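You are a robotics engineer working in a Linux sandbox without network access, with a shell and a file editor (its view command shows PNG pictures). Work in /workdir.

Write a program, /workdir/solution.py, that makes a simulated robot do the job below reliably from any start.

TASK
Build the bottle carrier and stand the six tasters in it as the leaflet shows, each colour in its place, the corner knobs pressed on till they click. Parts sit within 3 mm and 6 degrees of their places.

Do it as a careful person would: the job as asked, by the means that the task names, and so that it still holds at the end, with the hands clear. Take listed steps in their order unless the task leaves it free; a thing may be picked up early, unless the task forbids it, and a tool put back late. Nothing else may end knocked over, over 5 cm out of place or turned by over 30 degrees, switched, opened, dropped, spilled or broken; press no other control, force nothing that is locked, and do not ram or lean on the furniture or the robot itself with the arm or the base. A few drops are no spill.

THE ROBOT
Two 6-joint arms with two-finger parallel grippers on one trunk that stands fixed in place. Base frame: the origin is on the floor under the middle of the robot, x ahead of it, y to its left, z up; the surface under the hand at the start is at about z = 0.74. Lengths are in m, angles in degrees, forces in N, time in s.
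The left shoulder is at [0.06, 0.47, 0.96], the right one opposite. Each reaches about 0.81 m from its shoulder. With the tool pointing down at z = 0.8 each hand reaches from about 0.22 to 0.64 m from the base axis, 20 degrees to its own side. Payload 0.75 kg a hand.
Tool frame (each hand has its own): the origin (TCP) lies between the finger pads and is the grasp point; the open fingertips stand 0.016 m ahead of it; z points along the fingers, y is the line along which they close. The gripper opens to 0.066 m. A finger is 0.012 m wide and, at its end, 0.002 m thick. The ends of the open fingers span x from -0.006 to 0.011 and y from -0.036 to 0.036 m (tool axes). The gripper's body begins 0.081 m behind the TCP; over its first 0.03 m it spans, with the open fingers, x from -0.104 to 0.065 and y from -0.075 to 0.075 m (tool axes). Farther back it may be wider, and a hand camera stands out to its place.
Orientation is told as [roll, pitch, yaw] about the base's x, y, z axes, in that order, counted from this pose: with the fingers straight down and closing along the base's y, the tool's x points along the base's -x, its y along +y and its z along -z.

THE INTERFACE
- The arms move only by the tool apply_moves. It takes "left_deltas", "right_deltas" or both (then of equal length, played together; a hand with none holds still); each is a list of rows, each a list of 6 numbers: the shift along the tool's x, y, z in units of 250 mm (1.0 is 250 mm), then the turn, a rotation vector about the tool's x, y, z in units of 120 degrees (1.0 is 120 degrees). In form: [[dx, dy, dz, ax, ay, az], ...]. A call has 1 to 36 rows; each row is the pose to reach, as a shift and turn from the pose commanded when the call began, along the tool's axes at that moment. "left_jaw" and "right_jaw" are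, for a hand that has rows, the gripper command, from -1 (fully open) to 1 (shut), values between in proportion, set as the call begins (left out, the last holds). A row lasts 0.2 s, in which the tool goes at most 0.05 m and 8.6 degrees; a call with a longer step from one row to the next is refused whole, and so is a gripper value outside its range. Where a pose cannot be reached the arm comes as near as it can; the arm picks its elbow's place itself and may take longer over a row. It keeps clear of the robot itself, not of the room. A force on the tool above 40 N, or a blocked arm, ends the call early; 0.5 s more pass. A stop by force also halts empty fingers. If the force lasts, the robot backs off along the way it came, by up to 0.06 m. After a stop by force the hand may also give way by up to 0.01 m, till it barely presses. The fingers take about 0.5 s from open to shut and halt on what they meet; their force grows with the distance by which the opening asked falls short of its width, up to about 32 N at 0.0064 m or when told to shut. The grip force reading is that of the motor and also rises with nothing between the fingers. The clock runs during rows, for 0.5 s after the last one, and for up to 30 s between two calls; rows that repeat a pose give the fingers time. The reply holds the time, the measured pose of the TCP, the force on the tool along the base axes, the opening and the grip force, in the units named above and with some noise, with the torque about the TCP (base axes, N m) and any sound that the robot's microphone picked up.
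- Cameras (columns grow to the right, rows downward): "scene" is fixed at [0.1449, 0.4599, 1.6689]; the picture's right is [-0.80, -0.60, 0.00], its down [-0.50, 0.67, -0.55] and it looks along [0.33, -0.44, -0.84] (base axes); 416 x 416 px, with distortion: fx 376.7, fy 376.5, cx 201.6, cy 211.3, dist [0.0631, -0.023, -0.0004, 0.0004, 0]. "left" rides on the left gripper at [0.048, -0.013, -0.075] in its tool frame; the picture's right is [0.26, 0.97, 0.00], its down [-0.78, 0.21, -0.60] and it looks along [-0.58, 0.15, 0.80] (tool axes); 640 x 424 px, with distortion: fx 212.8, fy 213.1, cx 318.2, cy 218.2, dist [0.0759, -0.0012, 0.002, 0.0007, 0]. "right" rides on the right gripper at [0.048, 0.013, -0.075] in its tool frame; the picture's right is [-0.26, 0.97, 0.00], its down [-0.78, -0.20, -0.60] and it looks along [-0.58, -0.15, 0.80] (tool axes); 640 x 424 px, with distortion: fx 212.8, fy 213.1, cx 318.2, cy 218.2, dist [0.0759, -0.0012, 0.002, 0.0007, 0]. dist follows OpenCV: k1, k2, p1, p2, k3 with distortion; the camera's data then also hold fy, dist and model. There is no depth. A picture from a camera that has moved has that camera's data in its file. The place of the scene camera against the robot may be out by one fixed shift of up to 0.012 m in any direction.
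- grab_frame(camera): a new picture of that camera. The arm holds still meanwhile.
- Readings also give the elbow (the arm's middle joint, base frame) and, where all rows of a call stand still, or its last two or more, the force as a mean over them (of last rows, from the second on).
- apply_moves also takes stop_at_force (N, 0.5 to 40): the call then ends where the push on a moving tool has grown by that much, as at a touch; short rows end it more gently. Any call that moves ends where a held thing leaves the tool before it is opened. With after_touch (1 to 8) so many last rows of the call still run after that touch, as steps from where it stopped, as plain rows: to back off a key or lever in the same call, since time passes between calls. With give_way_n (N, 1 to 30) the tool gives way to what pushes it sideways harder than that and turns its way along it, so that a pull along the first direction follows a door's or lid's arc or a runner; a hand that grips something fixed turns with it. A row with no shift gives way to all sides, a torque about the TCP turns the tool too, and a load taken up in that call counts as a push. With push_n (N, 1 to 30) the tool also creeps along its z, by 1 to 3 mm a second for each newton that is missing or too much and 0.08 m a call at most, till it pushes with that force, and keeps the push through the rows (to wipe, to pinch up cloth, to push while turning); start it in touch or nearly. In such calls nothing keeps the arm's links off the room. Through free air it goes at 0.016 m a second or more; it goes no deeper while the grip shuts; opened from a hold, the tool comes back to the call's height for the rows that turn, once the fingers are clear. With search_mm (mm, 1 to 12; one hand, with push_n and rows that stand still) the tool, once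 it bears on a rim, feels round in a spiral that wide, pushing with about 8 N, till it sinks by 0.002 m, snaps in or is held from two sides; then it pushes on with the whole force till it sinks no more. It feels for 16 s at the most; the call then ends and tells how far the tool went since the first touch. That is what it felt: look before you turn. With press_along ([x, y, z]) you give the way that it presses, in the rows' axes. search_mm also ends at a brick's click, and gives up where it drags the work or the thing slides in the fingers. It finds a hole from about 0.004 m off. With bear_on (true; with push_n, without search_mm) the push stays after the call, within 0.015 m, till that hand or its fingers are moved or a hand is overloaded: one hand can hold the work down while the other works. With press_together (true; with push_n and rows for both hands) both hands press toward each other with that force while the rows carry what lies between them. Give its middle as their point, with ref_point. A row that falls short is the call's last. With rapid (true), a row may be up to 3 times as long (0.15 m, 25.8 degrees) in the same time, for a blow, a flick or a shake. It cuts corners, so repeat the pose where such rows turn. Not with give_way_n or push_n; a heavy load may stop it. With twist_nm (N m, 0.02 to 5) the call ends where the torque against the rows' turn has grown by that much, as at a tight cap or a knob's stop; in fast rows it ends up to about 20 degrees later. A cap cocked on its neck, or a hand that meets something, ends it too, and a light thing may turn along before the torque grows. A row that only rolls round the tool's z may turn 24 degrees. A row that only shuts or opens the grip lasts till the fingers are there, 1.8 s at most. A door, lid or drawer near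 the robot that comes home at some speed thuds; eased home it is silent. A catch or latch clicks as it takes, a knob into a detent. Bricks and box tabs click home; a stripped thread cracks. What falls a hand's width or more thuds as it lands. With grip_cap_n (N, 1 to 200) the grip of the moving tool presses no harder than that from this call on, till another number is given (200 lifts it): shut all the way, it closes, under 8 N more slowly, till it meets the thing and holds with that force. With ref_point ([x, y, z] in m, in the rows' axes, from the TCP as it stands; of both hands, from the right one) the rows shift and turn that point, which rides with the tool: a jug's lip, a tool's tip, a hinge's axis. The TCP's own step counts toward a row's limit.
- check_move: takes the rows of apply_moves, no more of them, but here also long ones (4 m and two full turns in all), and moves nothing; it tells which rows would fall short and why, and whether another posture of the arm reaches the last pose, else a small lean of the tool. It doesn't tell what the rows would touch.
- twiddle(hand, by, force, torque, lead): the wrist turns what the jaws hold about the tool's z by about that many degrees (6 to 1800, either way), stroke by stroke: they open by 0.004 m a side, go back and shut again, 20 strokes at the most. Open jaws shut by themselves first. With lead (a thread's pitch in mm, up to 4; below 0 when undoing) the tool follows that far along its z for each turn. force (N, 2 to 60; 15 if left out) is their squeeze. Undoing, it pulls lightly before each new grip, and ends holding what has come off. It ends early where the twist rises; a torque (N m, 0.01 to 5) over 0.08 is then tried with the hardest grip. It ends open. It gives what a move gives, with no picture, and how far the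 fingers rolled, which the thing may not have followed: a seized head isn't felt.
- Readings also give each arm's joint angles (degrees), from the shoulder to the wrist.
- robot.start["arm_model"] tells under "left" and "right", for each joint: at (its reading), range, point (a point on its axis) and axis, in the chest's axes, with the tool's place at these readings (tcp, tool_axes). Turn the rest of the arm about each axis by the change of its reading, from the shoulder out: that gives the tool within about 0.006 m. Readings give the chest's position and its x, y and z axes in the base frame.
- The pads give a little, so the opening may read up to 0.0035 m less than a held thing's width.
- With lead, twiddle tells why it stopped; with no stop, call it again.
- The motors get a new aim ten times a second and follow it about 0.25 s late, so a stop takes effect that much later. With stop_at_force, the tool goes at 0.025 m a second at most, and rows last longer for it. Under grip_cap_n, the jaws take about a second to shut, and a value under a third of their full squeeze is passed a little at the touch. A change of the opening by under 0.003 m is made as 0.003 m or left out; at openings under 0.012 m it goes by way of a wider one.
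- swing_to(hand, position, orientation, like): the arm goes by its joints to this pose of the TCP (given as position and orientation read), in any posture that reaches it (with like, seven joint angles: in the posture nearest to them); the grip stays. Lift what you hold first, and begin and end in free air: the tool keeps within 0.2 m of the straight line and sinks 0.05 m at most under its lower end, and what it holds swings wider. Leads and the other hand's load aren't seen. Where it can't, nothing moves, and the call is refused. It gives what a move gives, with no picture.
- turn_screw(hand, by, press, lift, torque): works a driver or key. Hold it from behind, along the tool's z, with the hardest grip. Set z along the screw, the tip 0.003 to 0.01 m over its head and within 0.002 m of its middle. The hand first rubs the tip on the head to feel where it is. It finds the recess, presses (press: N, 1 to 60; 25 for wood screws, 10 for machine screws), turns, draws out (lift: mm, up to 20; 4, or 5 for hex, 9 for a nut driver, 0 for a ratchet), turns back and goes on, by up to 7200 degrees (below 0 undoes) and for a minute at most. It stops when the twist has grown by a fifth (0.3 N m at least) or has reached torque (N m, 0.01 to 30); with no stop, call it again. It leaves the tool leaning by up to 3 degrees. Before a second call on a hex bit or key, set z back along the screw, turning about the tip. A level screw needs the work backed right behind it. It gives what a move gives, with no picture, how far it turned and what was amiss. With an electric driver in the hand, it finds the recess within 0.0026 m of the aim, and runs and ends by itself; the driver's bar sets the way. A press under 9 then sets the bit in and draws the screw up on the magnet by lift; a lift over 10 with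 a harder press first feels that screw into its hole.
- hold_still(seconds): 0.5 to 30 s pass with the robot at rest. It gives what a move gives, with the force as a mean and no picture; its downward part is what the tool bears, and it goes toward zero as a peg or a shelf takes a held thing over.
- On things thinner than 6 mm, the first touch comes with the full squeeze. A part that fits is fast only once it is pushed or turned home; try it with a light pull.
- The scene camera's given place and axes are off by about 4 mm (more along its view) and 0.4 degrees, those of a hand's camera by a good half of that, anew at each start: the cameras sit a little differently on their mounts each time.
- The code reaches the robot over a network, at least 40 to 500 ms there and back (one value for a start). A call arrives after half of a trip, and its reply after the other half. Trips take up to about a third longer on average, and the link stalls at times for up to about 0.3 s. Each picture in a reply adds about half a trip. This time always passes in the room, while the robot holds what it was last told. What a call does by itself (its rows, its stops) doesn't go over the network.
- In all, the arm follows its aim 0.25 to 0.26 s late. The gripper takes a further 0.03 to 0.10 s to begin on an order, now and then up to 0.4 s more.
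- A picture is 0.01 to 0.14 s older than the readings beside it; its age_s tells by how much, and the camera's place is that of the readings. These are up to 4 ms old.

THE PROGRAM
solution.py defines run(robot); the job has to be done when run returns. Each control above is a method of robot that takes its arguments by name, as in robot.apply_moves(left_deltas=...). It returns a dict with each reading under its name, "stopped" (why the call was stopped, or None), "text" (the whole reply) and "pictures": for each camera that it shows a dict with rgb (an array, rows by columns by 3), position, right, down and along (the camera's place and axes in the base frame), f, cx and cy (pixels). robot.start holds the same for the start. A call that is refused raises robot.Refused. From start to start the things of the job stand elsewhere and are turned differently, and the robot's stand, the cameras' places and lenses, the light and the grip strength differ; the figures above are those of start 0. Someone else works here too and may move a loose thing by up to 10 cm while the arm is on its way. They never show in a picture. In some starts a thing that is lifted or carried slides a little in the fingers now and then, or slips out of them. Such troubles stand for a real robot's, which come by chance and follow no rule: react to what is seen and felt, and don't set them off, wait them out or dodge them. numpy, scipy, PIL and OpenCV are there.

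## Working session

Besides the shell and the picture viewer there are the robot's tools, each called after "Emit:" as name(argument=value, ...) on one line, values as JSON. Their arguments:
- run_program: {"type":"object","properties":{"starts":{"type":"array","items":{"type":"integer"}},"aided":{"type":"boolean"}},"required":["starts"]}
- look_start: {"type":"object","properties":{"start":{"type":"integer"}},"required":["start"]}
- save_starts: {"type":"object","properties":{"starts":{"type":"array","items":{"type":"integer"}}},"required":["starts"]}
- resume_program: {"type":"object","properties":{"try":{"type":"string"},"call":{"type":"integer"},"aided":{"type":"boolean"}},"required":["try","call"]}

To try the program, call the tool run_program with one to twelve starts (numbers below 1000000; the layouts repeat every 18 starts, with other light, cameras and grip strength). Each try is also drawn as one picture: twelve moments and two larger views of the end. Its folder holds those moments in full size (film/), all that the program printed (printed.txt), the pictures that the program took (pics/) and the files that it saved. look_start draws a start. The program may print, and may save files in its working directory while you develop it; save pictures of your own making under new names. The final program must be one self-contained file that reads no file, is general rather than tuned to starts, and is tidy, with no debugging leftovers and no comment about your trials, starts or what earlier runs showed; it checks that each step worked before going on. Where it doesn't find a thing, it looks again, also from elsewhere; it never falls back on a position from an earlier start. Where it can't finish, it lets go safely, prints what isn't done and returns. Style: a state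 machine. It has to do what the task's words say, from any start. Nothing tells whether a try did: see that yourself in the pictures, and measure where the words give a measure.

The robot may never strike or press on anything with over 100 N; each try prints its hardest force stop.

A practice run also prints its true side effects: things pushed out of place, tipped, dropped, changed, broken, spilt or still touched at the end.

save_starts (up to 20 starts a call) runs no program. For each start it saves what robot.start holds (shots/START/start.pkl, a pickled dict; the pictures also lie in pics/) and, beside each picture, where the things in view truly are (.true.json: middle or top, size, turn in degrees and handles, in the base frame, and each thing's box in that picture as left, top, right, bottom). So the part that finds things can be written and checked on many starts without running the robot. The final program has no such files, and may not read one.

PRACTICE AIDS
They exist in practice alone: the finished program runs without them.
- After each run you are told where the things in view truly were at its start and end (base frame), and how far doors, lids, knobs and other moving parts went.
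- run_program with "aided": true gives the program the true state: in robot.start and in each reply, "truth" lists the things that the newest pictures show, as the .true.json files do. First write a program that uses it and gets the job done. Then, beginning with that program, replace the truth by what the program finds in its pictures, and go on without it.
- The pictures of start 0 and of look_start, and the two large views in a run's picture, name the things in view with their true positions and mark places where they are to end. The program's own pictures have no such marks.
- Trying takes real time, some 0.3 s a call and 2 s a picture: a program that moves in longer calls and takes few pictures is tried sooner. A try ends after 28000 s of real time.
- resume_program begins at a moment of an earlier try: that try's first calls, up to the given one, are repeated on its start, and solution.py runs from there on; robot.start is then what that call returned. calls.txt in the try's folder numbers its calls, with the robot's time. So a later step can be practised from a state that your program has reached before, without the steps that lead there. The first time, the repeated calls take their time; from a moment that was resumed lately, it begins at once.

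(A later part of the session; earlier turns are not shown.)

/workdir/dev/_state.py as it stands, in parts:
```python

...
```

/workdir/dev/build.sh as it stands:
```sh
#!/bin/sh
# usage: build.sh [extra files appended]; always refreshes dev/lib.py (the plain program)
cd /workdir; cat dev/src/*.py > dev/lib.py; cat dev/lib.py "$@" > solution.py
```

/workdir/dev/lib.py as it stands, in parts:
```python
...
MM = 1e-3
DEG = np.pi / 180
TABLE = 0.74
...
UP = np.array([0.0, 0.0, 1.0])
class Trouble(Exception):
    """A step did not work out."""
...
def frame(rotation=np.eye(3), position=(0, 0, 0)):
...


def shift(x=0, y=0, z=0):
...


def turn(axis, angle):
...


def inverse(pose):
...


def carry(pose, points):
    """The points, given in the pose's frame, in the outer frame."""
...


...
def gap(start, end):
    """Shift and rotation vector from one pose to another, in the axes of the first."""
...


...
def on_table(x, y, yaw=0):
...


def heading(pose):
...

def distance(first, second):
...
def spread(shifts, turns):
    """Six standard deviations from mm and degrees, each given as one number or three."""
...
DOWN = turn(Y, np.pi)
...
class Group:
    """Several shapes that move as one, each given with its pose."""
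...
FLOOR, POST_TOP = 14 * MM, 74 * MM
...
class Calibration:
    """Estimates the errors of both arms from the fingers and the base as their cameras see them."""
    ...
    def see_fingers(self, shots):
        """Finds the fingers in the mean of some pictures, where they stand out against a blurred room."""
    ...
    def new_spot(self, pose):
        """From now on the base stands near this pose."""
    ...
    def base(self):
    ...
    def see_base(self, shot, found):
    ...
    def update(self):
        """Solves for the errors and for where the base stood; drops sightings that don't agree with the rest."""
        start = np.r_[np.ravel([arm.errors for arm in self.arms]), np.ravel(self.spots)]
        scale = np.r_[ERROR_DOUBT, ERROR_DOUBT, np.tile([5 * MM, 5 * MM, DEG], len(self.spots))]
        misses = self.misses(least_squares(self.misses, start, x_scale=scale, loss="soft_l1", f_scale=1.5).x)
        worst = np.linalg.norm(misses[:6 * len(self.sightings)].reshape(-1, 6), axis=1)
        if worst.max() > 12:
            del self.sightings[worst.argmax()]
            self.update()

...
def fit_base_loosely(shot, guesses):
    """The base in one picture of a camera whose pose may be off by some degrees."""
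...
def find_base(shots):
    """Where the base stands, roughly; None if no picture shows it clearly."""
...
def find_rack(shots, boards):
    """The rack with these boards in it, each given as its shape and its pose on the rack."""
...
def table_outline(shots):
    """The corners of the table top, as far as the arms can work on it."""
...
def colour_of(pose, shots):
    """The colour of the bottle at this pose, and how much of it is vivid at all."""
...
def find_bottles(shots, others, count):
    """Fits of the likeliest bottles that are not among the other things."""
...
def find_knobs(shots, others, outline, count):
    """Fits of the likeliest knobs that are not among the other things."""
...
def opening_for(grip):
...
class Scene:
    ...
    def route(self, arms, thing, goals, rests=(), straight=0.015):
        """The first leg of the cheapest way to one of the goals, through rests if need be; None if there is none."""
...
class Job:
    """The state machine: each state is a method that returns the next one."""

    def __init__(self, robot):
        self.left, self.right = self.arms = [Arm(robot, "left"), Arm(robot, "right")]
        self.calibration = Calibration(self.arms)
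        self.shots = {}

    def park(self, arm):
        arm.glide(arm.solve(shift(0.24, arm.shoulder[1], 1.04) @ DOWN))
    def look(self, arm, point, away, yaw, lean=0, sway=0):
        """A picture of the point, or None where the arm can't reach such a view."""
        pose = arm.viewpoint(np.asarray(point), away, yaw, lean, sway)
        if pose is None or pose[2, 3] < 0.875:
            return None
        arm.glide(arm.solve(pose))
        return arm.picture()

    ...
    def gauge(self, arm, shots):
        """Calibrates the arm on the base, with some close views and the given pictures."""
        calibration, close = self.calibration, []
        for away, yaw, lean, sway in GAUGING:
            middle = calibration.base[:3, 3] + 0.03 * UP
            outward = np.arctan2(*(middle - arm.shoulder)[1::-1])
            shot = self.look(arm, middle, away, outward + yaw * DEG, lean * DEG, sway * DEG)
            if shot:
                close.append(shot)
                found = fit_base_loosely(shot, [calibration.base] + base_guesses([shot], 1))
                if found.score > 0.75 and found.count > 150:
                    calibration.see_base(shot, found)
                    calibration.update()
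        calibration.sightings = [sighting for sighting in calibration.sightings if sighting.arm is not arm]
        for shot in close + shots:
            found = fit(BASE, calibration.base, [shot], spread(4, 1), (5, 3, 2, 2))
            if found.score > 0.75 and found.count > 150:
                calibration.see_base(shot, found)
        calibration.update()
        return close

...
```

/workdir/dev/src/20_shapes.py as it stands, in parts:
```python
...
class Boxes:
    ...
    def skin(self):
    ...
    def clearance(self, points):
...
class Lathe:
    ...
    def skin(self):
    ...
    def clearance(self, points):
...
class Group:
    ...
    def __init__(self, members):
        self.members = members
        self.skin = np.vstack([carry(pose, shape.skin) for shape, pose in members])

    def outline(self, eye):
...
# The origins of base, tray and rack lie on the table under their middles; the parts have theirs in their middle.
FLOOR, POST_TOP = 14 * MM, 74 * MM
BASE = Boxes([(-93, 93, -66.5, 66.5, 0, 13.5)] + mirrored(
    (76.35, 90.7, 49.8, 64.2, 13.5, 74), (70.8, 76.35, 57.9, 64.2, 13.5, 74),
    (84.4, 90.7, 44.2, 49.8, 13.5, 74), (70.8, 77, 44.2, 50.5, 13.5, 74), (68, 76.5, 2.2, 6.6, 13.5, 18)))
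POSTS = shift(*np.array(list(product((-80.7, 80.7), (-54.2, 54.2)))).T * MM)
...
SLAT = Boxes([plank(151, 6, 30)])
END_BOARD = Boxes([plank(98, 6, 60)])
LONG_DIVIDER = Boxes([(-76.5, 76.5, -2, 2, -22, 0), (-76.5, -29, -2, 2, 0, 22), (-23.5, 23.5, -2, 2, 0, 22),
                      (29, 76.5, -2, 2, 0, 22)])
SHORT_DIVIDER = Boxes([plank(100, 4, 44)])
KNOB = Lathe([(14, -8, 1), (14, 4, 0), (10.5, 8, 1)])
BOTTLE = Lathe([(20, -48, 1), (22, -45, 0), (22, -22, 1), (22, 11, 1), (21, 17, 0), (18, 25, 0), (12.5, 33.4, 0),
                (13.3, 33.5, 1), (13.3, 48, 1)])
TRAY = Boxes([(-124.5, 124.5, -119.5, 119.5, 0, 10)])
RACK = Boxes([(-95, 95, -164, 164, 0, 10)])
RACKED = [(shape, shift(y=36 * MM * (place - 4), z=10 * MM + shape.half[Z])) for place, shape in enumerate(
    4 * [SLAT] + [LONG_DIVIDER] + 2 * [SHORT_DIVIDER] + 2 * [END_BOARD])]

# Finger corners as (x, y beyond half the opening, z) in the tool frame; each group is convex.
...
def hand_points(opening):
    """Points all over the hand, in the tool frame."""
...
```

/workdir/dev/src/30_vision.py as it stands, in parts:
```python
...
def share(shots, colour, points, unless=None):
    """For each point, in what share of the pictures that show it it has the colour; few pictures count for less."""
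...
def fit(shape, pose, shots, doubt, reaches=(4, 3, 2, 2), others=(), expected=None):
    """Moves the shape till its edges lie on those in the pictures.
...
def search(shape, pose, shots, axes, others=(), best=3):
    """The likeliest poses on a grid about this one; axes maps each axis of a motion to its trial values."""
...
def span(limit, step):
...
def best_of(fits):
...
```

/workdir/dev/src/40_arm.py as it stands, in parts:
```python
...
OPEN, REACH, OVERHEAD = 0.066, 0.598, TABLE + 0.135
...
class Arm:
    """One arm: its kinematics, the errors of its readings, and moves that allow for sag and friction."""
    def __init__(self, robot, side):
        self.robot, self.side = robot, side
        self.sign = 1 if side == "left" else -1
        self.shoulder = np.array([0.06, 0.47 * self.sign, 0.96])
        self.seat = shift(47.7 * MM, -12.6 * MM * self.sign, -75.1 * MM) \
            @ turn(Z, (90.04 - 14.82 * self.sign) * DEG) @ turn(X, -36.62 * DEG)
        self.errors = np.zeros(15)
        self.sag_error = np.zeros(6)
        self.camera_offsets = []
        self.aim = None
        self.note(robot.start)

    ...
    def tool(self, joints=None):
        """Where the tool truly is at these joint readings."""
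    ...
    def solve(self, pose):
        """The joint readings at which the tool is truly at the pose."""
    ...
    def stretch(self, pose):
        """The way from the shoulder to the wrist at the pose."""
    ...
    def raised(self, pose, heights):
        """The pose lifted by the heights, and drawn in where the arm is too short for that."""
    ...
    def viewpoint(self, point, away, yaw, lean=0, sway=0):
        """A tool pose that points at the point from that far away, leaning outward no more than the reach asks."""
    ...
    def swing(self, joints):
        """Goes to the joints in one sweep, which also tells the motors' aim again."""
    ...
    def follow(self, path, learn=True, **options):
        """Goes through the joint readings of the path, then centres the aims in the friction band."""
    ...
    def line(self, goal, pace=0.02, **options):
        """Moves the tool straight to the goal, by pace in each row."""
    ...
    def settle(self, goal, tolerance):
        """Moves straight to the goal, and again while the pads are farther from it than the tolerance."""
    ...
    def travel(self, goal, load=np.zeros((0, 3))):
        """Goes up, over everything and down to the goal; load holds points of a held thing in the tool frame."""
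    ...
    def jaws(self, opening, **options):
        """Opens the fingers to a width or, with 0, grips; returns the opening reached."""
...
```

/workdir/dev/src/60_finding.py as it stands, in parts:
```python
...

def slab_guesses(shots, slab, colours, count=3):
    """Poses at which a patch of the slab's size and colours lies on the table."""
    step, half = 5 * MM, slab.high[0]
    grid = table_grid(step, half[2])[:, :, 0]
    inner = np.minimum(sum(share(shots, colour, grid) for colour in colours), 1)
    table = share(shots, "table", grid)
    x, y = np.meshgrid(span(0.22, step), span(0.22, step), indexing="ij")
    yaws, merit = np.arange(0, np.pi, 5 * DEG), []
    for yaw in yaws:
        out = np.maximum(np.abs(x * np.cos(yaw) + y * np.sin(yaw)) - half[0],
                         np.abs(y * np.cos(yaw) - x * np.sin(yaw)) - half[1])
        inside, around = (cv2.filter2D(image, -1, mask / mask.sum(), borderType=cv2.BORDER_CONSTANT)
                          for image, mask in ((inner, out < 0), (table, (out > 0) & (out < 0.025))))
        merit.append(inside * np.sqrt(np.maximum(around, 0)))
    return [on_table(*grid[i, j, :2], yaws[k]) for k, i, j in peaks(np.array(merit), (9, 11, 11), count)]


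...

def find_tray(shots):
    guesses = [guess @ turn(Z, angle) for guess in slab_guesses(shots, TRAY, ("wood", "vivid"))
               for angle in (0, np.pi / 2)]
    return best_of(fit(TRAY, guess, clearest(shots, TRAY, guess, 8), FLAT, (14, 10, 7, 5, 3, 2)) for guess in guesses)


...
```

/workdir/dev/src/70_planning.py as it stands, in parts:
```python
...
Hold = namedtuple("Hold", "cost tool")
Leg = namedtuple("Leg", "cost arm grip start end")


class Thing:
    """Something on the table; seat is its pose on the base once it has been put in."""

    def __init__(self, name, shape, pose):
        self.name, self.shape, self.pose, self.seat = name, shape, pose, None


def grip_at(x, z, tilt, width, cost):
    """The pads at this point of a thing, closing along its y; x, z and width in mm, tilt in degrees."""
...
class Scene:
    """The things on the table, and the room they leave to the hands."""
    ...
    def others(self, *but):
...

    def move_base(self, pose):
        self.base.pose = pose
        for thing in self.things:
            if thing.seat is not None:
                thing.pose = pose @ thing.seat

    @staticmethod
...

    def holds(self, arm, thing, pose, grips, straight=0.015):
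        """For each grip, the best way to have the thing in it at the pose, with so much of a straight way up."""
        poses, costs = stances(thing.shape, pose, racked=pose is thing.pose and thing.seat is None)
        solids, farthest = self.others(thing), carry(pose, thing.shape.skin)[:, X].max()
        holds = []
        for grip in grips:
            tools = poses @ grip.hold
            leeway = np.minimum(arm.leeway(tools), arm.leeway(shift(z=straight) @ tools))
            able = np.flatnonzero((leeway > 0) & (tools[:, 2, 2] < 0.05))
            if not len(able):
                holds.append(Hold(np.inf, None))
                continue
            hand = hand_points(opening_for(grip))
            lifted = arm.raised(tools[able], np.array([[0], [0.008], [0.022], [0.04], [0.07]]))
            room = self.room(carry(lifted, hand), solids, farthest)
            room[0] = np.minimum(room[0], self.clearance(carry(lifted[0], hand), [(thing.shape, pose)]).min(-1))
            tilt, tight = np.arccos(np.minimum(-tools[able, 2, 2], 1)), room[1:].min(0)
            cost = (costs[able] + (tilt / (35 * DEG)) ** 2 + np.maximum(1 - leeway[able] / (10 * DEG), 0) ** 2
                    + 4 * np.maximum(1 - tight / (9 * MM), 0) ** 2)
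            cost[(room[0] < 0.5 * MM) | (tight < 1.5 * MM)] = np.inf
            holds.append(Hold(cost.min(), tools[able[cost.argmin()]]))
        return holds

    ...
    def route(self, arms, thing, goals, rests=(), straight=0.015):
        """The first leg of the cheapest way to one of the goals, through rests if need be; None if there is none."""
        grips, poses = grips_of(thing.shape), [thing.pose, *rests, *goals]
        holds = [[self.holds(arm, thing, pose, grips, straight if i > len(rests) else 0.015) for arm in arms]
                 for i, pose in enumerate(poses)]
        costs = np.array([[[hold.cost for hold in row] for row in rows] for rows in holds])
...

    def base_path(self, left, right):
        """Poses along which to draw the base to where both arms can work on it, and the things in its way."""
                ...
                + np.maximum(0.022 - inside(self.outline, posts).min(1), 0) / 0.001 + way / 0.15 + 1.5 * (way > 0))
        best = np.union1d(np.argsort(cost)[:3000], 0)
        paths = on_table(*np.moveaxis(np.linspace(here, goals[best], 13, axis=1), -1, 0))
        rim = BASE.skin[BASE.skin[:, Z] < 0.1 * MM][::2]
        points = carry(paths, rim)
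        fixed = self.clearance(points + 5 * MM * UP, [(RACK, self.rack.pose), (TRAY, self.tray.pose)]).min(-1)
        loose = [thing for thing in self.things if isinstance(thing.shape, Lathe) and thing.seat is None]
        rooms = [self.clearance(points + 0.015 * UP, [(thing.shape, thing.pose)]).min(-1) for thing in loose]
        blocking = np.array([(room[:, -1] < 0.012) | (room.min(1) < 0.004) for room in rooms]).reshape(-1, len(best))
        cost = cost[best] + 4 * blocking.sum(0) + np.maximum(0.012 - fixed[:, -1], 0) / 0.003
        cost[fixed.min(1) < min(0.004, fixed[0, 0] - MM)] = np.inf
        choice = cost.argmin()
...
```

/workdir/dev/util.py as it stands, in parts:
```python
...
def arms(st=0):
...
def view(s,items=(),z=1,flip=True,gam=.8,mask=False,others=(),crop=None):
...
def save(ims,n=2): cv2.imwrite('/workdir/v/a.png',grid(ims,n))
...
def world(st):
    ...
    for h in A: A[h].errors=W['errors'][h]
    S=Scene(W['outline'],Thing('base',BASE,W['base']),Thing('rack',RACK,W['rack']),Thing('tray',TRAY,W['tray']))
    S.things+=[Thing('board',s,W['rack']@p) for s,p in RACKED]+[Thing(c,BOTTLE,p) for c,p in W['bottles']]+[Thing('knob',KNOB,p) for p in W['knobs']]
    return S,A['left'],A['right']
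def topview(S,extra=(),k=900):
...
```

```bash
cd /workdir && python - <<'E'
import re
p='dev/src/20_shapes.py'; s=open(p).read()
s=s.replace('FLOOR, POST_TOP = 14 * MM, 74 * MM','FLOOR, POST_TOP = 13.7 * MM, 74 * MM')
s=s.replace('''RACKED = [(shape, shift(y=36 * MM * (place - 4), z=10 * MM + shape.half[Z])) for place, shape in enumerate(
    4 * [SLAT] + [LONG_DIVIDER] + 2 * [SHORT_DIVIDER] + 2 * [END_BOARD])]
''','''SHAPES = {"slat": SLAT, "long divider": LONG_DIVIDER, "short divider": SHORT_DIVIDER, "end board": END_BOARD,
          "knob": KNOB, "red bottle": BOTTLE, "yellow bottle": BOTTLE, "green bottle": BOTTLE,
          "base": BASE, "tray": TRAY, "rack": RACK}
RACKED = [(name, shift(y=36 * MM * (place - 4), z=RACK.half[Z] + SHAPES[name].half[Z])) for place, name in enumerate(
    4 * ["slat"] + ["long divider"] + 2 * ["short divider"] + 2 * ["end board"])]
''')
s=s.replace('''        self.skin = np.vstack([carry(pose, shape.skin) for shape, pose in members])
''','''        self.skin = np.vstack([carry(pose, shape.skin) for shape, pose in members])
''')
open(p,'w').write(s)

p='dev/src/60_finding.py'; s=open(p).read()
s=s.replace('''def find_tray(shots):
    guesses = [guess @ turn(Z, angle) for guess in slab_guesses(shots, TRAY, ("wood", "vivid"))
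               for angle in (0, np.pi / 2)]
''','''def find_tray(shots, others):
    guesses = [guess @ turn(Z, angle) for guess in slab_guesses(shots, TRAY, ("wood", "vivid"), 3, others)
               for angle in (0, np.pi / 2)]
''')
s=s.replace('''def slab_guesses(shots, slab, colours, count=3):
    """Poses at which a patch of the slab's size and colours lies on the table."""''','''def slab_guesses(shots, slab, colours, count=3, others=()):
    """Poses at which a patch of the slab's size and colours lies on the table, apart from the other things."""''')
s=s.replace('''    table = share(shots, "table", grid)
    x, y''','''    for shape, pose in others:
        inner[shape.clearance(carry(inverse(pose), grid)) < 0.02] = 0
    table = share(shots, "table", grid)
    x, y''')
s+='''

def refit(shape, pose, shots, doubt, others=(), enough=0.7):
    """A thing that should be near the pose; it is sought a little farther where it doesn't show clearly there."""
    found = fit(shape, pose, shots, doubt, (5, 3, 2, 2), others)
    if found.score < enough:
        axes = {X: span(10 * MM, MM), Y: span(10 * MM, MM), 5: span(min(1.5 * doubt[5], 6 * DEG), DEG)}
        found = best_of([found] + [fit(shape, guess, shots, doubt, others=others)
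                                   for guess in search(shape, pose, shots, axes, others)])
    return found
'''
open(p,'w').write(s)

p='dev/src/70_planning.py'; s=open(p).read()
s=s.replace('''    """Something on the table; seat is its pose on the base once it has been put in."""

    def __init__(self, name, shape, pose):
        self.name, self.shape, self.pose, self.seat = name, shape, pose, None
''','''    """Something on the table; seat is its pose on its bearer, the rack or the base, if it has one."""

    def __init__(self, name, pose, bearer=None):
        self.name, self.shape = name, SHAPES[name]
        self.bearer, self.seat = bearer, pose

    @property
    def pose(self):
        return self.bearer.pose @ self.seat if self.bearer else self.seat

    def put(self, pose, bearer=None):
        self.bearer, self.seat = bearer, inverse(bearer.pose) @ pose if bearer else pose
''')
s=s.replace('''    def move_base(self, pose):
        self.base.pose = pose
        for thing in self.things:
            if thing.seat is not None:
                thing.pose = pose @ thing.seat
''','''    def load_of(self, bearer):
        return [thing for thing in self.things if thing.bearer is bearer]

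    def loose(self, name):
        return [thing for thing in self.things if thing.name == name and thing.bearer is not self.base]
''')
s=s.replace('''    def holds(self, arm, thing, pose, grips, straight=0.015):''','''    def holds(self, arm, thing, pose, grips, straight=0.015, racked=False):''')
s=s.replace('''racked=pose is thing.pose and thing.seat is None)''','racked)')
s=s.replace('''        holds = [[self.holds(arm, thing, pose, grips, straight if i > len(rests) else 0.015) for arm in arms]
                 for i, pose in enumerate(poses)]''','''        holds = [[self.holds(arm, thing, pose, grips, straight if i > len(rests) else 0.015,
                             racked=i == 0 and thing.bearer is self.rack) for arm in arms]
                 for i, pose in enumerate(poses)]''')
s=s.replace('''isinstance(thing.shape, Lathe) and thing.seat is None]''','''isinstance(thing.shape, Lathe) and not thing.bearer]''')
s=s.replace('''        best = np.union1d(np.argsort(cost)[:3000], 0)
        paths = on_table(*np.moveaxis(np.linspace(here, goals[best], 13, axis=1), -1, 0))
        rim = BASE.skin[BASE.skin[:, Z] < 0.1 * MM][::2]
        points = carry(paths, rim)
        fixed = self.clearance(points + 5 * MM * UP, [(RACK, self.rack.pose), (TRAY, self.tray.pose)]).min(-1)
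''','''        rim = BASE.skin[BASE.skin[:, Z] < 0.1 * MM][::2] + 5 * MM * UP
        slabs = [(RACK, self.rack.pose), (TRAY, self.tray.pose)]
        cost += np.maximum(0.012 - self.clearance(carry(poses[:, 0], rim[::2]), slabs).min(-1), 0) / 0.002
        best = np.union1d(np.argsort(cost)[:3000], 0)
        paths = on_table(*np.moveaxis(np.linspace(here, goals[best], 13, axis=1), -1, 0))
        points = carry(paths, rim)
        fixed = self.clearance(points, slabs).min(-1)
''')
s=s.replace('points + 0.015 * UP, [(thing.shape','points + 0.01 * UP, [(thing.shape')
s=s.replace('''        cost = cost[best] + 4 * blocking.sum(0) + np.maximum(0.012 - fixed[:, -1], 0) / 0.003
''','''        cost = cost[best] + 4 * blocking.sum(0)
''')
s+='''
    def drag_hold(self, arms, path):
        """The arm, and its tool's pose on the base, that are best for drawing the base along the path by a post."""
        grips = np.array([post @ turn(Z, quarter * np.pi / 2) @ grip_at(0, 58, tilt, 20, 0).hold
                          for post, quarter, tilt in product(POSTS, range(4), range(-40, 41, 10))])
        tools = path[:, None] @ grips
        tools = np.vstack([tools, shift(z=0.035) @ tools[[0, -1]]])
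        room = self.room(carry(tools, hand_points(DRAG_OPENING)), self.others(self.base), 0.6).min(0)
        cost = (np.arccos(np.minimum(-grips[:, 2, 2], 1)) / (25 * DEG)) ** 2 + np.where(room < 4 * MM, np.inf, 0)
        leeway = np.array([arm.leeway(tools).min(0) for arm in arms])
        cost = np.where(leeway > 0, cost + np.maximum(1 - leeway / (12 * DEG), 0) ** 2, np.inf)
        if np.isinf(cost.min()):
            raise Trouble("no hand can take the base by a post")
        arm, grip = np.unravel_index(cost.argmin(), cost.shape)
        return arms[arm], grips[grip]
'''
s=s.replace('''Leg = namedtuple("Leg", "cost arm grip start end")
''','''Leg = namedtuple("Leg", "cost arm grip start end")
DRAG_OPENING = 0.044
''')
open(p,'w').write(s)

p='dev/util.py'; s=open(p).read()
s=s.replace('''    S=Scene(W['outline'],Thing('base',BASE,W['base']),Thing('rack',RACK,W['rack']),Thing('tray',TRAY,W['tray']))
    S.things+=[Thing('board',s,W['rack']@p) for s,p in RACKED]+[Thing(c,BOTTLE,p) for c,p in W['bottles']]+[Thing('knob',KNOB,p) for p in W['knobs']]
''','''    S=Scene(W['outline'],Thing('base',W['base']),Thing('rack',W['rack']),Thing('tray',W['tray']))
    S.things+=[Thing(n,p,S.rack) for n,p in RACKED]+[Thing(c+' bottle',p) for c,p in W['bottles']]+[Thing('knob',p) for p in W['knobs']]
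''')
open(p,'w').write(s)
E
cat > dev/t_base.py <<'E'
from util import *
ims=[]
for st in [s for s in range(18) if s not in(3,12)]:
    S,L,R=world(st); t=time.time(); path,block=S.base_path(L,R); g=path[-1]
    hands=g@shift(*np.array([(-80.7, 0), (80.7, 0), (0, -54.2), (0, 54.2)]).T*MM,.136)@DOWN
    try: a,h=S.drag_hold([L,R],path); d=f'{a.side} {np.arccos(-h[2,2])/DEG:.0f}'
    except Trouble as e: d=e
    print(st,f'{time.time()-t:.1f}s',len(path),g[:2,3],f'{heading(g)/DEG:.0f}',[b.name for b in block],f'L {np.linalg.norm(L.stretch(hands),axis=-1).max():.3f} R {np.linalg.norm(((g@POSTS)[:,:3,3]-R.shoulder)[:,:2],axis=-1).max():.3f}',d)
    im=topview(S,[(BASE,g)],k=450); cv2.putText(im,str(st),(5,20),0,.6,(0,0,0)); ims.append(im)
save(ims,4)
E
dev/build.sh; cd dev; python t_base.py
```

```text
0 1.9s 13 [0.36 0.04] -0 [] L 0.585 R 0.681 left 0
1 1.6s 13 [0.36 0.04] 4 [] L 0.584 R 0.683 left 0
2 1.7s 13 [0.36 0.04] -178 [] L 0.584 R 0.682 left 0
4 1.5s 13 [0.36 0.04] 68 [] L 0.586 R 0.681 left 0
5 1.5s 13 [0.42 0.08] 6 [] L 0.593 R 0.751 left 0
6 1.6s 13 [0.36 0.05] 62 [] L 0.584 R 0.685 left 0
7 1.7s 13 [0.4  0.03] -3 [] L 0.621 R 0.694 left 10
8 1.6s 13 [0.36 0.04] 3 ['green bottle'] L 0.581 R 0.682 left 0
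9 1.4s 13 [0.4  0.09] -1 [] L 0.583 R 0.744 left 0
10 1.6s 13 [0.37 0.05] -175 [] L 0.581 R 0.698 left 0
11 1.5s 13 [0.38 0.08] 90 [] L 0.587 R 0.733 left 10
13 1.5s 13 [0.36 0.05] -1 [] L 0.583 R 0.688 left 0
14 1.5s 13 [0.36 0.04] 60 [] L 0.584 R 0.675 left 0
15 1.6s 13 [0.34 0.04] 81 [] L 0.586 R 0.676 left 0
16 1.4s 13 [0.35 0.04] 68 [] L 0.582 R 0.675 right 0
17 1.5s 13 [0.36 0.05] 69 [] L 0.581 R 0.690 left 0
```

View /workdir/v/a.png

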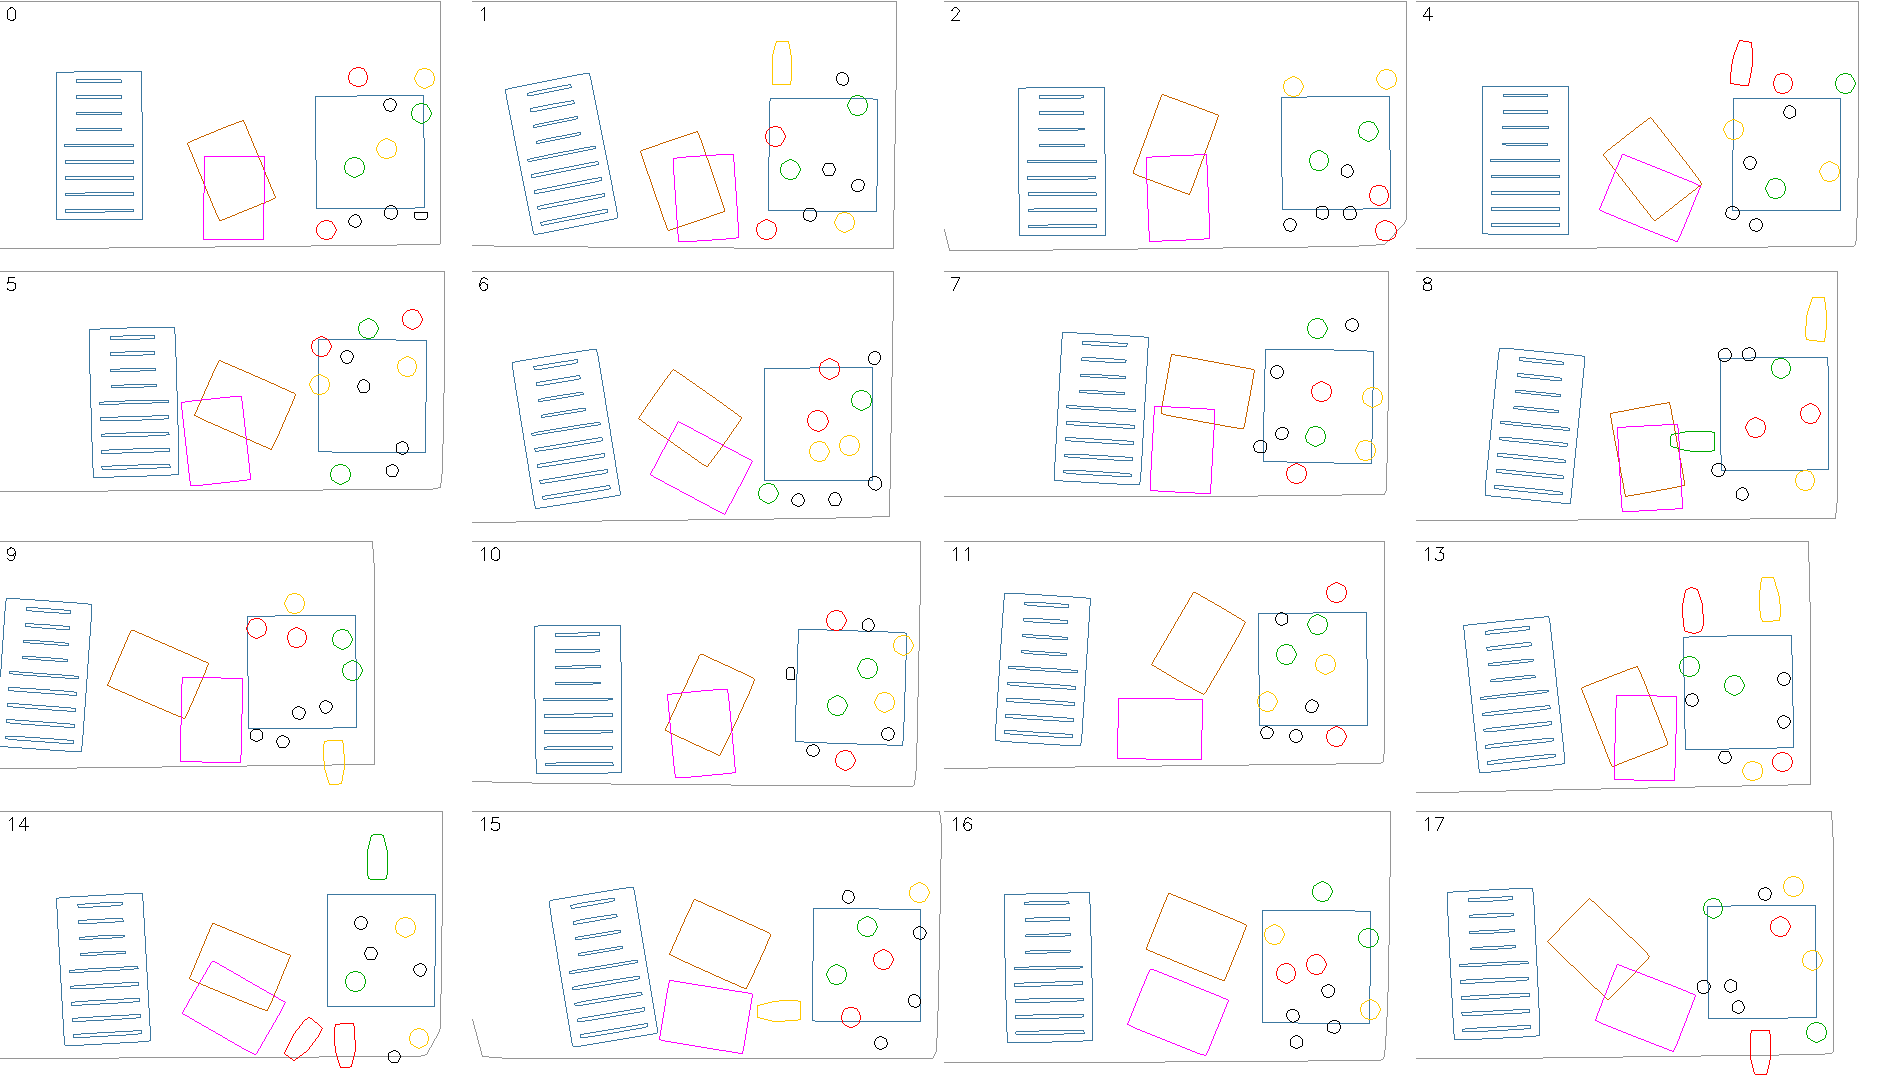

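```bash
cd /workdir && cat > dev/src/80_job.py <<'E'


# ---------------------------------------------------------------- the job

def seat_at(x, y, z, yaw=0):
    return shift(x * MM, y * MM, FLOOR + z * MM) @ turn(Z, yaw * DEG)


# The leaflet's steps: what goes where on the base.
STEPS = [[("end board", seat_at(x, 0, 30, 90)) for x in (-80.7, 80.7)],
         [("slat", seat_at(0, y, 15)) for y in (54.2, -54.2)],
         [("slat", seat_at(0, y, 45)) for y in (54.2, -54.2)],
         [("long divider", seat_at(0, 0, 22))],
         [("short divider", seat_at(x, 0, 22, 90)) for x in (-26.25, 26.25)],
         [("knob", seat_at(x, y, 68.3)) for x in (-83.5, 83.5) for y in (57, -57)],
         [(f"{colour} bottle", seat_at(x, 26.25, 48)) for x, colour in ((-52.5, "red"), (0, "yellow"), (52.5, "green"))],
         [(f"{colour} bottle", seat_at(x, -26.25, 48)) for x, colour in ((-52.5, "green"), (0, "yellow"), (52.5, "red"))]]
# Points of the table to look at, as (x, y, yaw of the hand in degrees).
SURVEY = {"left": [(0.35, 0.33, 0), (0.56, 0.33, 0), (0.48, 0.36, -90), (0.50, 0.14, -90), (0.55, 0.10, -10),
                   (0.34, 0.10, -10)],
          "right": [(0.31, -0.32, 0), (0.47, -0.32, 0), (0.62, -0.32, 0), (0.56, -0.37, 90), (0.38, -0.37, 70),
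                    (0.47, -0.20, 90), (0.56, -0.06, 100), (0.61, -0.14, 10), (0.46, -0.10, 10), (0.31, -0.10, 10),
                    (0.40, -0.12, -80)]}
# Views of the base that exercise the wrist, as (distance, yaw from outward, lean, sway), the last three in degrees.
GAUGING = [(0.20, 0, 0, 0), (0.16, 75, 0, 15), (0.17, 145, 10, 0), (0.14, 20, 30, -15), (0.16, -75, 0, -15),
           (0.14, -130, 10, 10)]


class Job:
    """The state machine: each state is a method that returns the next one."""

    def __init__(self, robot):
        self.left, self.right = self.arms = [Arm(robot, "left"), Arm(robot, "right")]
        self.calibration = Calibration(self.arms)
        self.scene = None
        self.to_do = [list(step) for step in STEPS]
        self.thing = self.leg = self.seat = self.in_hand = None

    # ---- looking

    def park(self, arm):
        if distance(arm.tool(), arm.parking) > 0.02:
            arm.travel(arm.parking)

    def use(self, arm):
        """Takes the other arm out of the way."""
        self.park(self.left if arm is self.right else self.right)
        return arm

    def look(self, arm, point, away, yaw, lean=0, sway=0):
        """A picture of the point, or None where the arm can't reach such a view."""
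        pose = arm.viewpoint(np.asarray(point), away, yaw, lean, sway)
        if pose is None or carry(pose, hand_points(OPEN))[:, Z].min() < OVERHEAD - 0.02:
            return None
        self.use(arm).travel(pose)
        return arm.picture()

    def scan(self, arm):
        shots = [self.look(arm, (x, y, TABLE), 0.25, yaw * DEG) for x, y, yaw in SURVEY[arm.side]]
        return [shot for shot in shots if shot]

    def gauge(self, arm, shots=()):
        """Calibrates the arm on the base, with some close views and the given pictures."""
        calibration, close, earlier = self.calibration, [], list(self.calibration.sightings)
        for away, yaw, lean, sway in GAUGING:
            middle = calibration.base[:3, 3] + 0.03 * UP
            outward = np.arctan2(*(middle - arm.shoulder)[1::-1])
            shot = self.look(arm, middle, away, outward + yaw * DEG, lean * DEG, sway * DEG)
            if shot:
                close.append(shot)
                found = fit_base_loosely(shot, [calibration.base, *slab_guesses([shot], BASE, ("base",), 1)])
                if found.score > 0.75 and found.count > 150:
                    calibration.see_base(shot, found)
                    calibration.update()
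        calibration.sightings = earlier
        for shot in [*close, *shots]:
            found = fit(BASE, calibration.base, [shot], spread(4, 1), (5, 3, 2, 2))
            if found.score > 0.75 and found.count > 150:
                calibration.see_base(shot, found)
        calibration.update()
        return close

    def find_carrier(self, shots):
        """Corrects the base's pose by pictures in which it shows with what is in it."""
        base, load = self.scene.base, self.scene.load_of(self.scene.base)
        carrier = Group([(BASE, np.eye(4))] + [(thing.shape, thing.seat) for thing in load])
        others = self.scene.others(base, self.thing, *load)
        if self.in_hand is not None:
            others.append((self.thing.shape, shots[-1].tool @ self.in_hand))
        found = refit(carrier, base.pose, shots, spread((8, 8, 0.7), (0.2, 0.2, 3)), others)
        if found.score < 0.6:
            raise Trouble("the base isn't where it was")
        base.put(found.pose)
        return found

    def find_again(self, thing, shots):
        """Corrects the pose of a thing that is about to be taken."""
        scene, doubt = self.scene, spread(6, (3, 3, 0.01))
        if thing.bearer is scene.rack:
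            load = scene.load_of(scene.rack)
            rack = Group([(RACK, np.eye(4))] + [(board.shape, board.seat) for board in load])
            scene.rack.put(refit(rack, scene.rack.pose, shots, spread((8, 8, 1), (0.3, 0.3, 2))).pose)
            doubt = spread((3, 0.7, 0.4), (2, 0.3, 0.7))
        found = refit(thing.shape, thing.pose, shots, doubt, scene.others(thing), 0.6)
        if found.score < 0.45 or found.count < 20:
            raise Trouble(f"the {thing.name} isn't where it was")
        thing.put(found.pose, thing.bearer)
        return found

    def find_in_hand(self, shot):
        """Corrects the pose of the held thing in the tool frame."""
        doubt = spread((3, 0.3, 3), (0.5, 3, 0.2)) if isinstance(self.thing.shape, Boxes) else spread(2, (4, 4, 0.01))
        found = fit(self.thing.shape, shot.tool @ self.in_hand, [shot], doubt, (6, 4, 3, 2, 2))
        self.in_hand = inverse(shot.tool) @ found.pose
        return found

    # ---- states

    def start(self):
        for arm in self.arms:
            arm.swing(arm.solve(arm.parking))
        return self.survey

    def survey(self):
        """Calibrates both arms and finds all the things."""
        shots = {}
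        for arm in self.arms:
            shots[arm] = self.scan(arm)
            self.calibration.see_fingers(shots[arm])
        base = find_base(shots[self.left])
        if base is None:
            raise Trouble("the base doesn't show")
        self.calibration.new_spot(base)
        for arm in self.arms:
            shots[arm] += self.gauge(arm, shots[arm])
        left, right = shots[self.left], shots[self.right]
        rack = find_rack(left, [(SHAPES[name], seat) for name, seat in RACKED])
        tray = find_tray(right, [(RACK, rack.pose), (BASE, self.calibration.base)])
        if min(rack.score, tray.score) < 0.55:
            raise Trouble("the rack or the tray doesn't show")
        scene = self.scene = Scene(table_outline(left + right), Thing("base", self.calibration.base),
                                   Thing("rack", rack.pose), Thing("tray", tray.pose))
        scene.things += [Thing(name, seat, scene.rack) for name, seat in RACKED]
        for bottle in find_bottles(right, scene.others(), 6):
            scene.things.append(Thing(colour_of(bottle.pose, right)[0] + " bottle", bottle.pose))
        scene.things += [Thing("knob", knob.pose) for knob in find_knobs(right, scene.others(), scene.outline, 4)]
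        return self.place_base

    def place_base(self):
        """Draws the base by a post to where both arms can work on it."""
        scene = self.scene
        path, blocking = scene.base_path(self.left, self.right)
        if len(path) > 1:
            arm, hold = scene.drag_hold(self.arms, path)
            self.use(arm).jaws(DRAG_OPENING)
            arm.travel(shift(z=0.035) @ scene.base.pose @ hold)
            self.find_carrier([arm.picture()])
            arm.line(scene.base.pose @ hold, pace=0.01)
            if not 0.016 < arm.jaws(0) < 0.022:
                raise Trouble("the fingers missed the base's post")
            arm.follow(arm.solve(path @ hold))
            scene.base.put(arm.tool() @ inverse(hold))
            arm.jaws(DRAG_OPENING)
            arm.line(shift(z=0.035) @ arm.tool())
            arm.jaws(OPEN)
            self.calibration.new_spot(scene.base.pose)
            for arm in self.arms[::-1]:
                self.gauge(arm)
            scene.base.put(self.calibration.base)
        if (scene.base.pose[:3, 3] - self.right.shoulder) @ scene.base.pose[:3, Y] < 0:
            scene.base.put(scene.base.pose @ turn(Z, np.pi))
        return self.choose

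    def choose(self):
        """Picks the next thing, where it goes and how it gets there."""
        self.to_do = [step for step in self.to_do if step]
        if not self.to_do:
            return self.finish
        scene = self.scene
        name, self.seat = self.to_do[0][0]
        arms = [self.left] if isinstance(SHAPES[name], Boxes) else self.arms
        legs = [(scene.route(arms, thing, [scene.base.pose @ self.seat]), thing) for thing in scene.loose(name)]
        legs = [(leg, thing) for leg, thing in legs if leg]
        if not legs:
            raise Trouble(f"there is no way to bring a {name} to its place")
        self.leg, self.thing = min(legs, key=lambda pair: pair[0].cost)
        return self.pick

    def pick(self):
        arm, thing, grip = self.use(self.leg.arm), self.thing, self.leg.grip
        hold = inverse(thing.pose) @ self.leg.start
        arm.jaws(opening_for(grip))
        arm.travel(arm.raised(thing.pose @ hold, 0.07))
        shots = [arm.picture()]
        self.find_again(thing, shots)
        arm.line(arm.raised(thing.pose @ hold, 0.028))
        self.find_again(thing, shots + [arm.picture()])
        arm.settle(thing.pose @ hold, 1.2 * MM)
        if not -4 * MM < arm.jaws(0) - grip.width < 2 * MM:
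            raise Trouble(f"the fingers missed the {thing.name}")
        self.in_hand = inverse(arm.tool()) @ thing.pose
        self.in_hand = inverse(grip.hold) @ shift(*(inverse(grip.hold @ self.in_hand)[:3, 3] * [-1, 0, -1]))
        arm.line(arm.raised(arm.tool(), 0.02), pace=0.01)
        thing.put(thing.pose)
        return self.bring

    def bring(self):
        arm, thing = self.leg.arm, self.thing
        goal = self.scene.holds(arm, thing, self.leg.end, [self.leg.grip])[0].tool
        self.goal = inverse(self.scene.base.pose) @ goal @ inverse(self.leg.grip.hold)
        height = TABLE + POST_TOP + 0.018 - carry(self.leg.end, thing.shape.skin)[:, Z].min()
        arm.travel(shift(z=height) @ goal, carry(self.in_hand, thing.shape.skin))
        shot = arm.picture()
        self.find_in_hand(shot)
        self.find_carrier([shot])
        return self.insert

    def insert(self):
        return None

    def finish(self):
        return None
E
python - <<'E'
p='/workdir/dev/src/40_arm.py'; s=open(p).read()
s=s.replace('''        self.errors = np.zeros(15)
''','''        self.parking = shift(0.24, self.shoulder[Y], 1.04) @ DOWN
        self.errors = np.zeros(15)
''',1)
open(p,'w').write(s)
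p='/workdir/dev/src/50_calibration.py'; s=open(p).read()
s=s.replace("if worst.max() > 12:","if worst.max(initial=0) > 12:")
open(p,'w').write(s)
E
cat > dev/hook.py <<'E'

import pickle, time, traceback, base64, zlib, io, sys
np.set_printoptions(precision=2, suppress=True, linewidth=200)
LOG = {'shots': [], 'marks': [], 'fits': []}
U = np.array([1e3]*3+[57.296]*3)
NAMED = {k: v for k, v in globals().items() if isinstance(v, (Boxes, Lathe))}
_picture = Arm.picture
def picture(self):
    s = _picture(self); s.number = len(LOG['shots'])
    LOG['shots'].append((self.side, s.joints, s.opening, self.errors.copy(), self.reply['t']))
    return s
Arm.picture = picture
class Counted:
    def __init__(s, robot, n): s.robot, s.n, s.start, s.Refused = robot, n, robot.start, robot.Refused
    def __getattr__(s, name):
        f = getattr(s.robot, name)
        def g(**k):
            s.n += 1; return f(**k)
        return g
class P(pickle.Pickler):
    def persistent_id(s, o):
        if isinstance(o, Counted): return 'robot'
        if isinstance(o, Shot): return 'none'
        if isinstance(o, dict) and 'pictures' in o: return 'reply'
        if isinstance(o, type) and globals().get(o.__name__) is o: return 'class ' + o.__name__
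        for k, v in NAMED.items():
            if v is o: return k
def pack(o):
    b = io.BytesIO(); P(b).dump(o); return b.getvalue()
def unpack(data, robot=None):
    class Q(pickle.Unpickler):
        def persistent_load(s, k):
            return robot if k == 'robot' else None if k == 'none' else (robot.start if robot else {}) if k == 'reply' else globals()[k[6:]] if k.startswith('class ') else NAMED[k]
    return Q(io.BytesIO(data)).load()
def dump(job=None):
    if job is not None:
        LOG['errors'] = {a.side: a.errors for a in job.arms}; LOG['spots'] = job.calibration.spots
    pickle.dump(LOG, open('log.pkl', 'wb'))
def say(*a): LOG.setdefault('said', []).append(' '.join(map(str, a)))
def traced(name, keep):
    f = globals()[name]
    def g(*a, **k):
        r = f(*a, **k); keep(r, *a, **k); return r
    globals()[name] = g
CHECKPOINT = None
def drive(robot, until=lambda job, state: False, on_trouble=None):
    if CHECKPOINT:
        data = zlib.decompress(base64.b64decode(CHECKPOINT)); R = Counted(robot, 0)
        job, name, R.n = unpack(data, R); state = getattr(job, name)
    else:
        R = Counted(robot, 0); job = Job(R); state = job.start
    try:
        while state and not until(job, state.__name__):
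            LOG['marks'].append((R.n, state.__name__, len(LOG['shots']), pack((job, state.__name__, R.n))))
            say(f'[{R.n} {state.__name__} {job.thing.name if job.thing else ""} pic{len(LOG["shots"])}]')
            state = job.step(state) if hasattr(job, 'step') else state()
        if state: LOG['marks'].append((R.n, state.__name__, len(LOG['shots']), pack((job, state.__name__, R.n))))
    except Exception:
        say(traceback.format_exc()); print(traceback.format_exc()[-500:])
    dump(job); open('said.txt', 'w').write('\n'.join(LOG.get('said', [])) + '\n')
    return job
def watch(name):
    f = getattr(Job, name)
    def g(job, *a):
        b0, h0, t0 = job.scene.base.pose, job.in_hand, (job.thing.pose if job.thing else None)
        try: r = f(job, *a)
        except Trouble as e: say(' ', name, 'TROUBLE', e); raise
        d = gap(b0, job.scene.base.pose) if name == 'find_carrier' else gap(h0, job.in_hand) if name == 'find_in_hand' else gap(t0, job.thing.pose)
        say(' ', name, f'pic{len(LOG["shots"])-1} {r.score:.2f} {r.count}', (d * U).round(1)); return r
    setattr(Job, name, g)
for n in ('find_carrier', 'find_in_hand', 'find_again'): watch(n)
E
cat > dev/mk.py <<'E'
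# usage: mk.py file [run start call] : builds solution.py = program + hook (+ checkpoint of that run at that call) + file
import sys,pickle,glob,os,zlib,base64
open('/workdir/dev/_state.py','w').write('\n')
if len(sys.argv)>2:
    d=[d for d in glob.glob('/workdir/runs/*') if int(d.split('/')[-1][:3])==int(sys.argv[2]) and d.endswith('start'+sys.argv[3])][0]
    m=[m for m in pickle.load(open(d+'/log.pkl','rb'))['marks'] if m[0]==int(sys.argv[4]) and (len(sys.argv)<6 or m[1]==sys.argv[5])][-1]; print(d,m[:3])
    open('/workdir/dev/_state.py','w').write('\nCHECKPOINT=%r\n'%base64.b64encode(zlib.compress(m[3])))
os.system('/workdir/dev/build.sh dev/hook.py dev/_state.py '+sys.argv[1]+'; cd /workdir; cat dev/hook.py >> dev/lib.py; python -m py_compile solution.py')
E
cat > dev/x_all.py <<'E'
def run(robot):
    drive(robot)
E
python dev/mk.py dev/x_all.py
```

```text
(no output)
```

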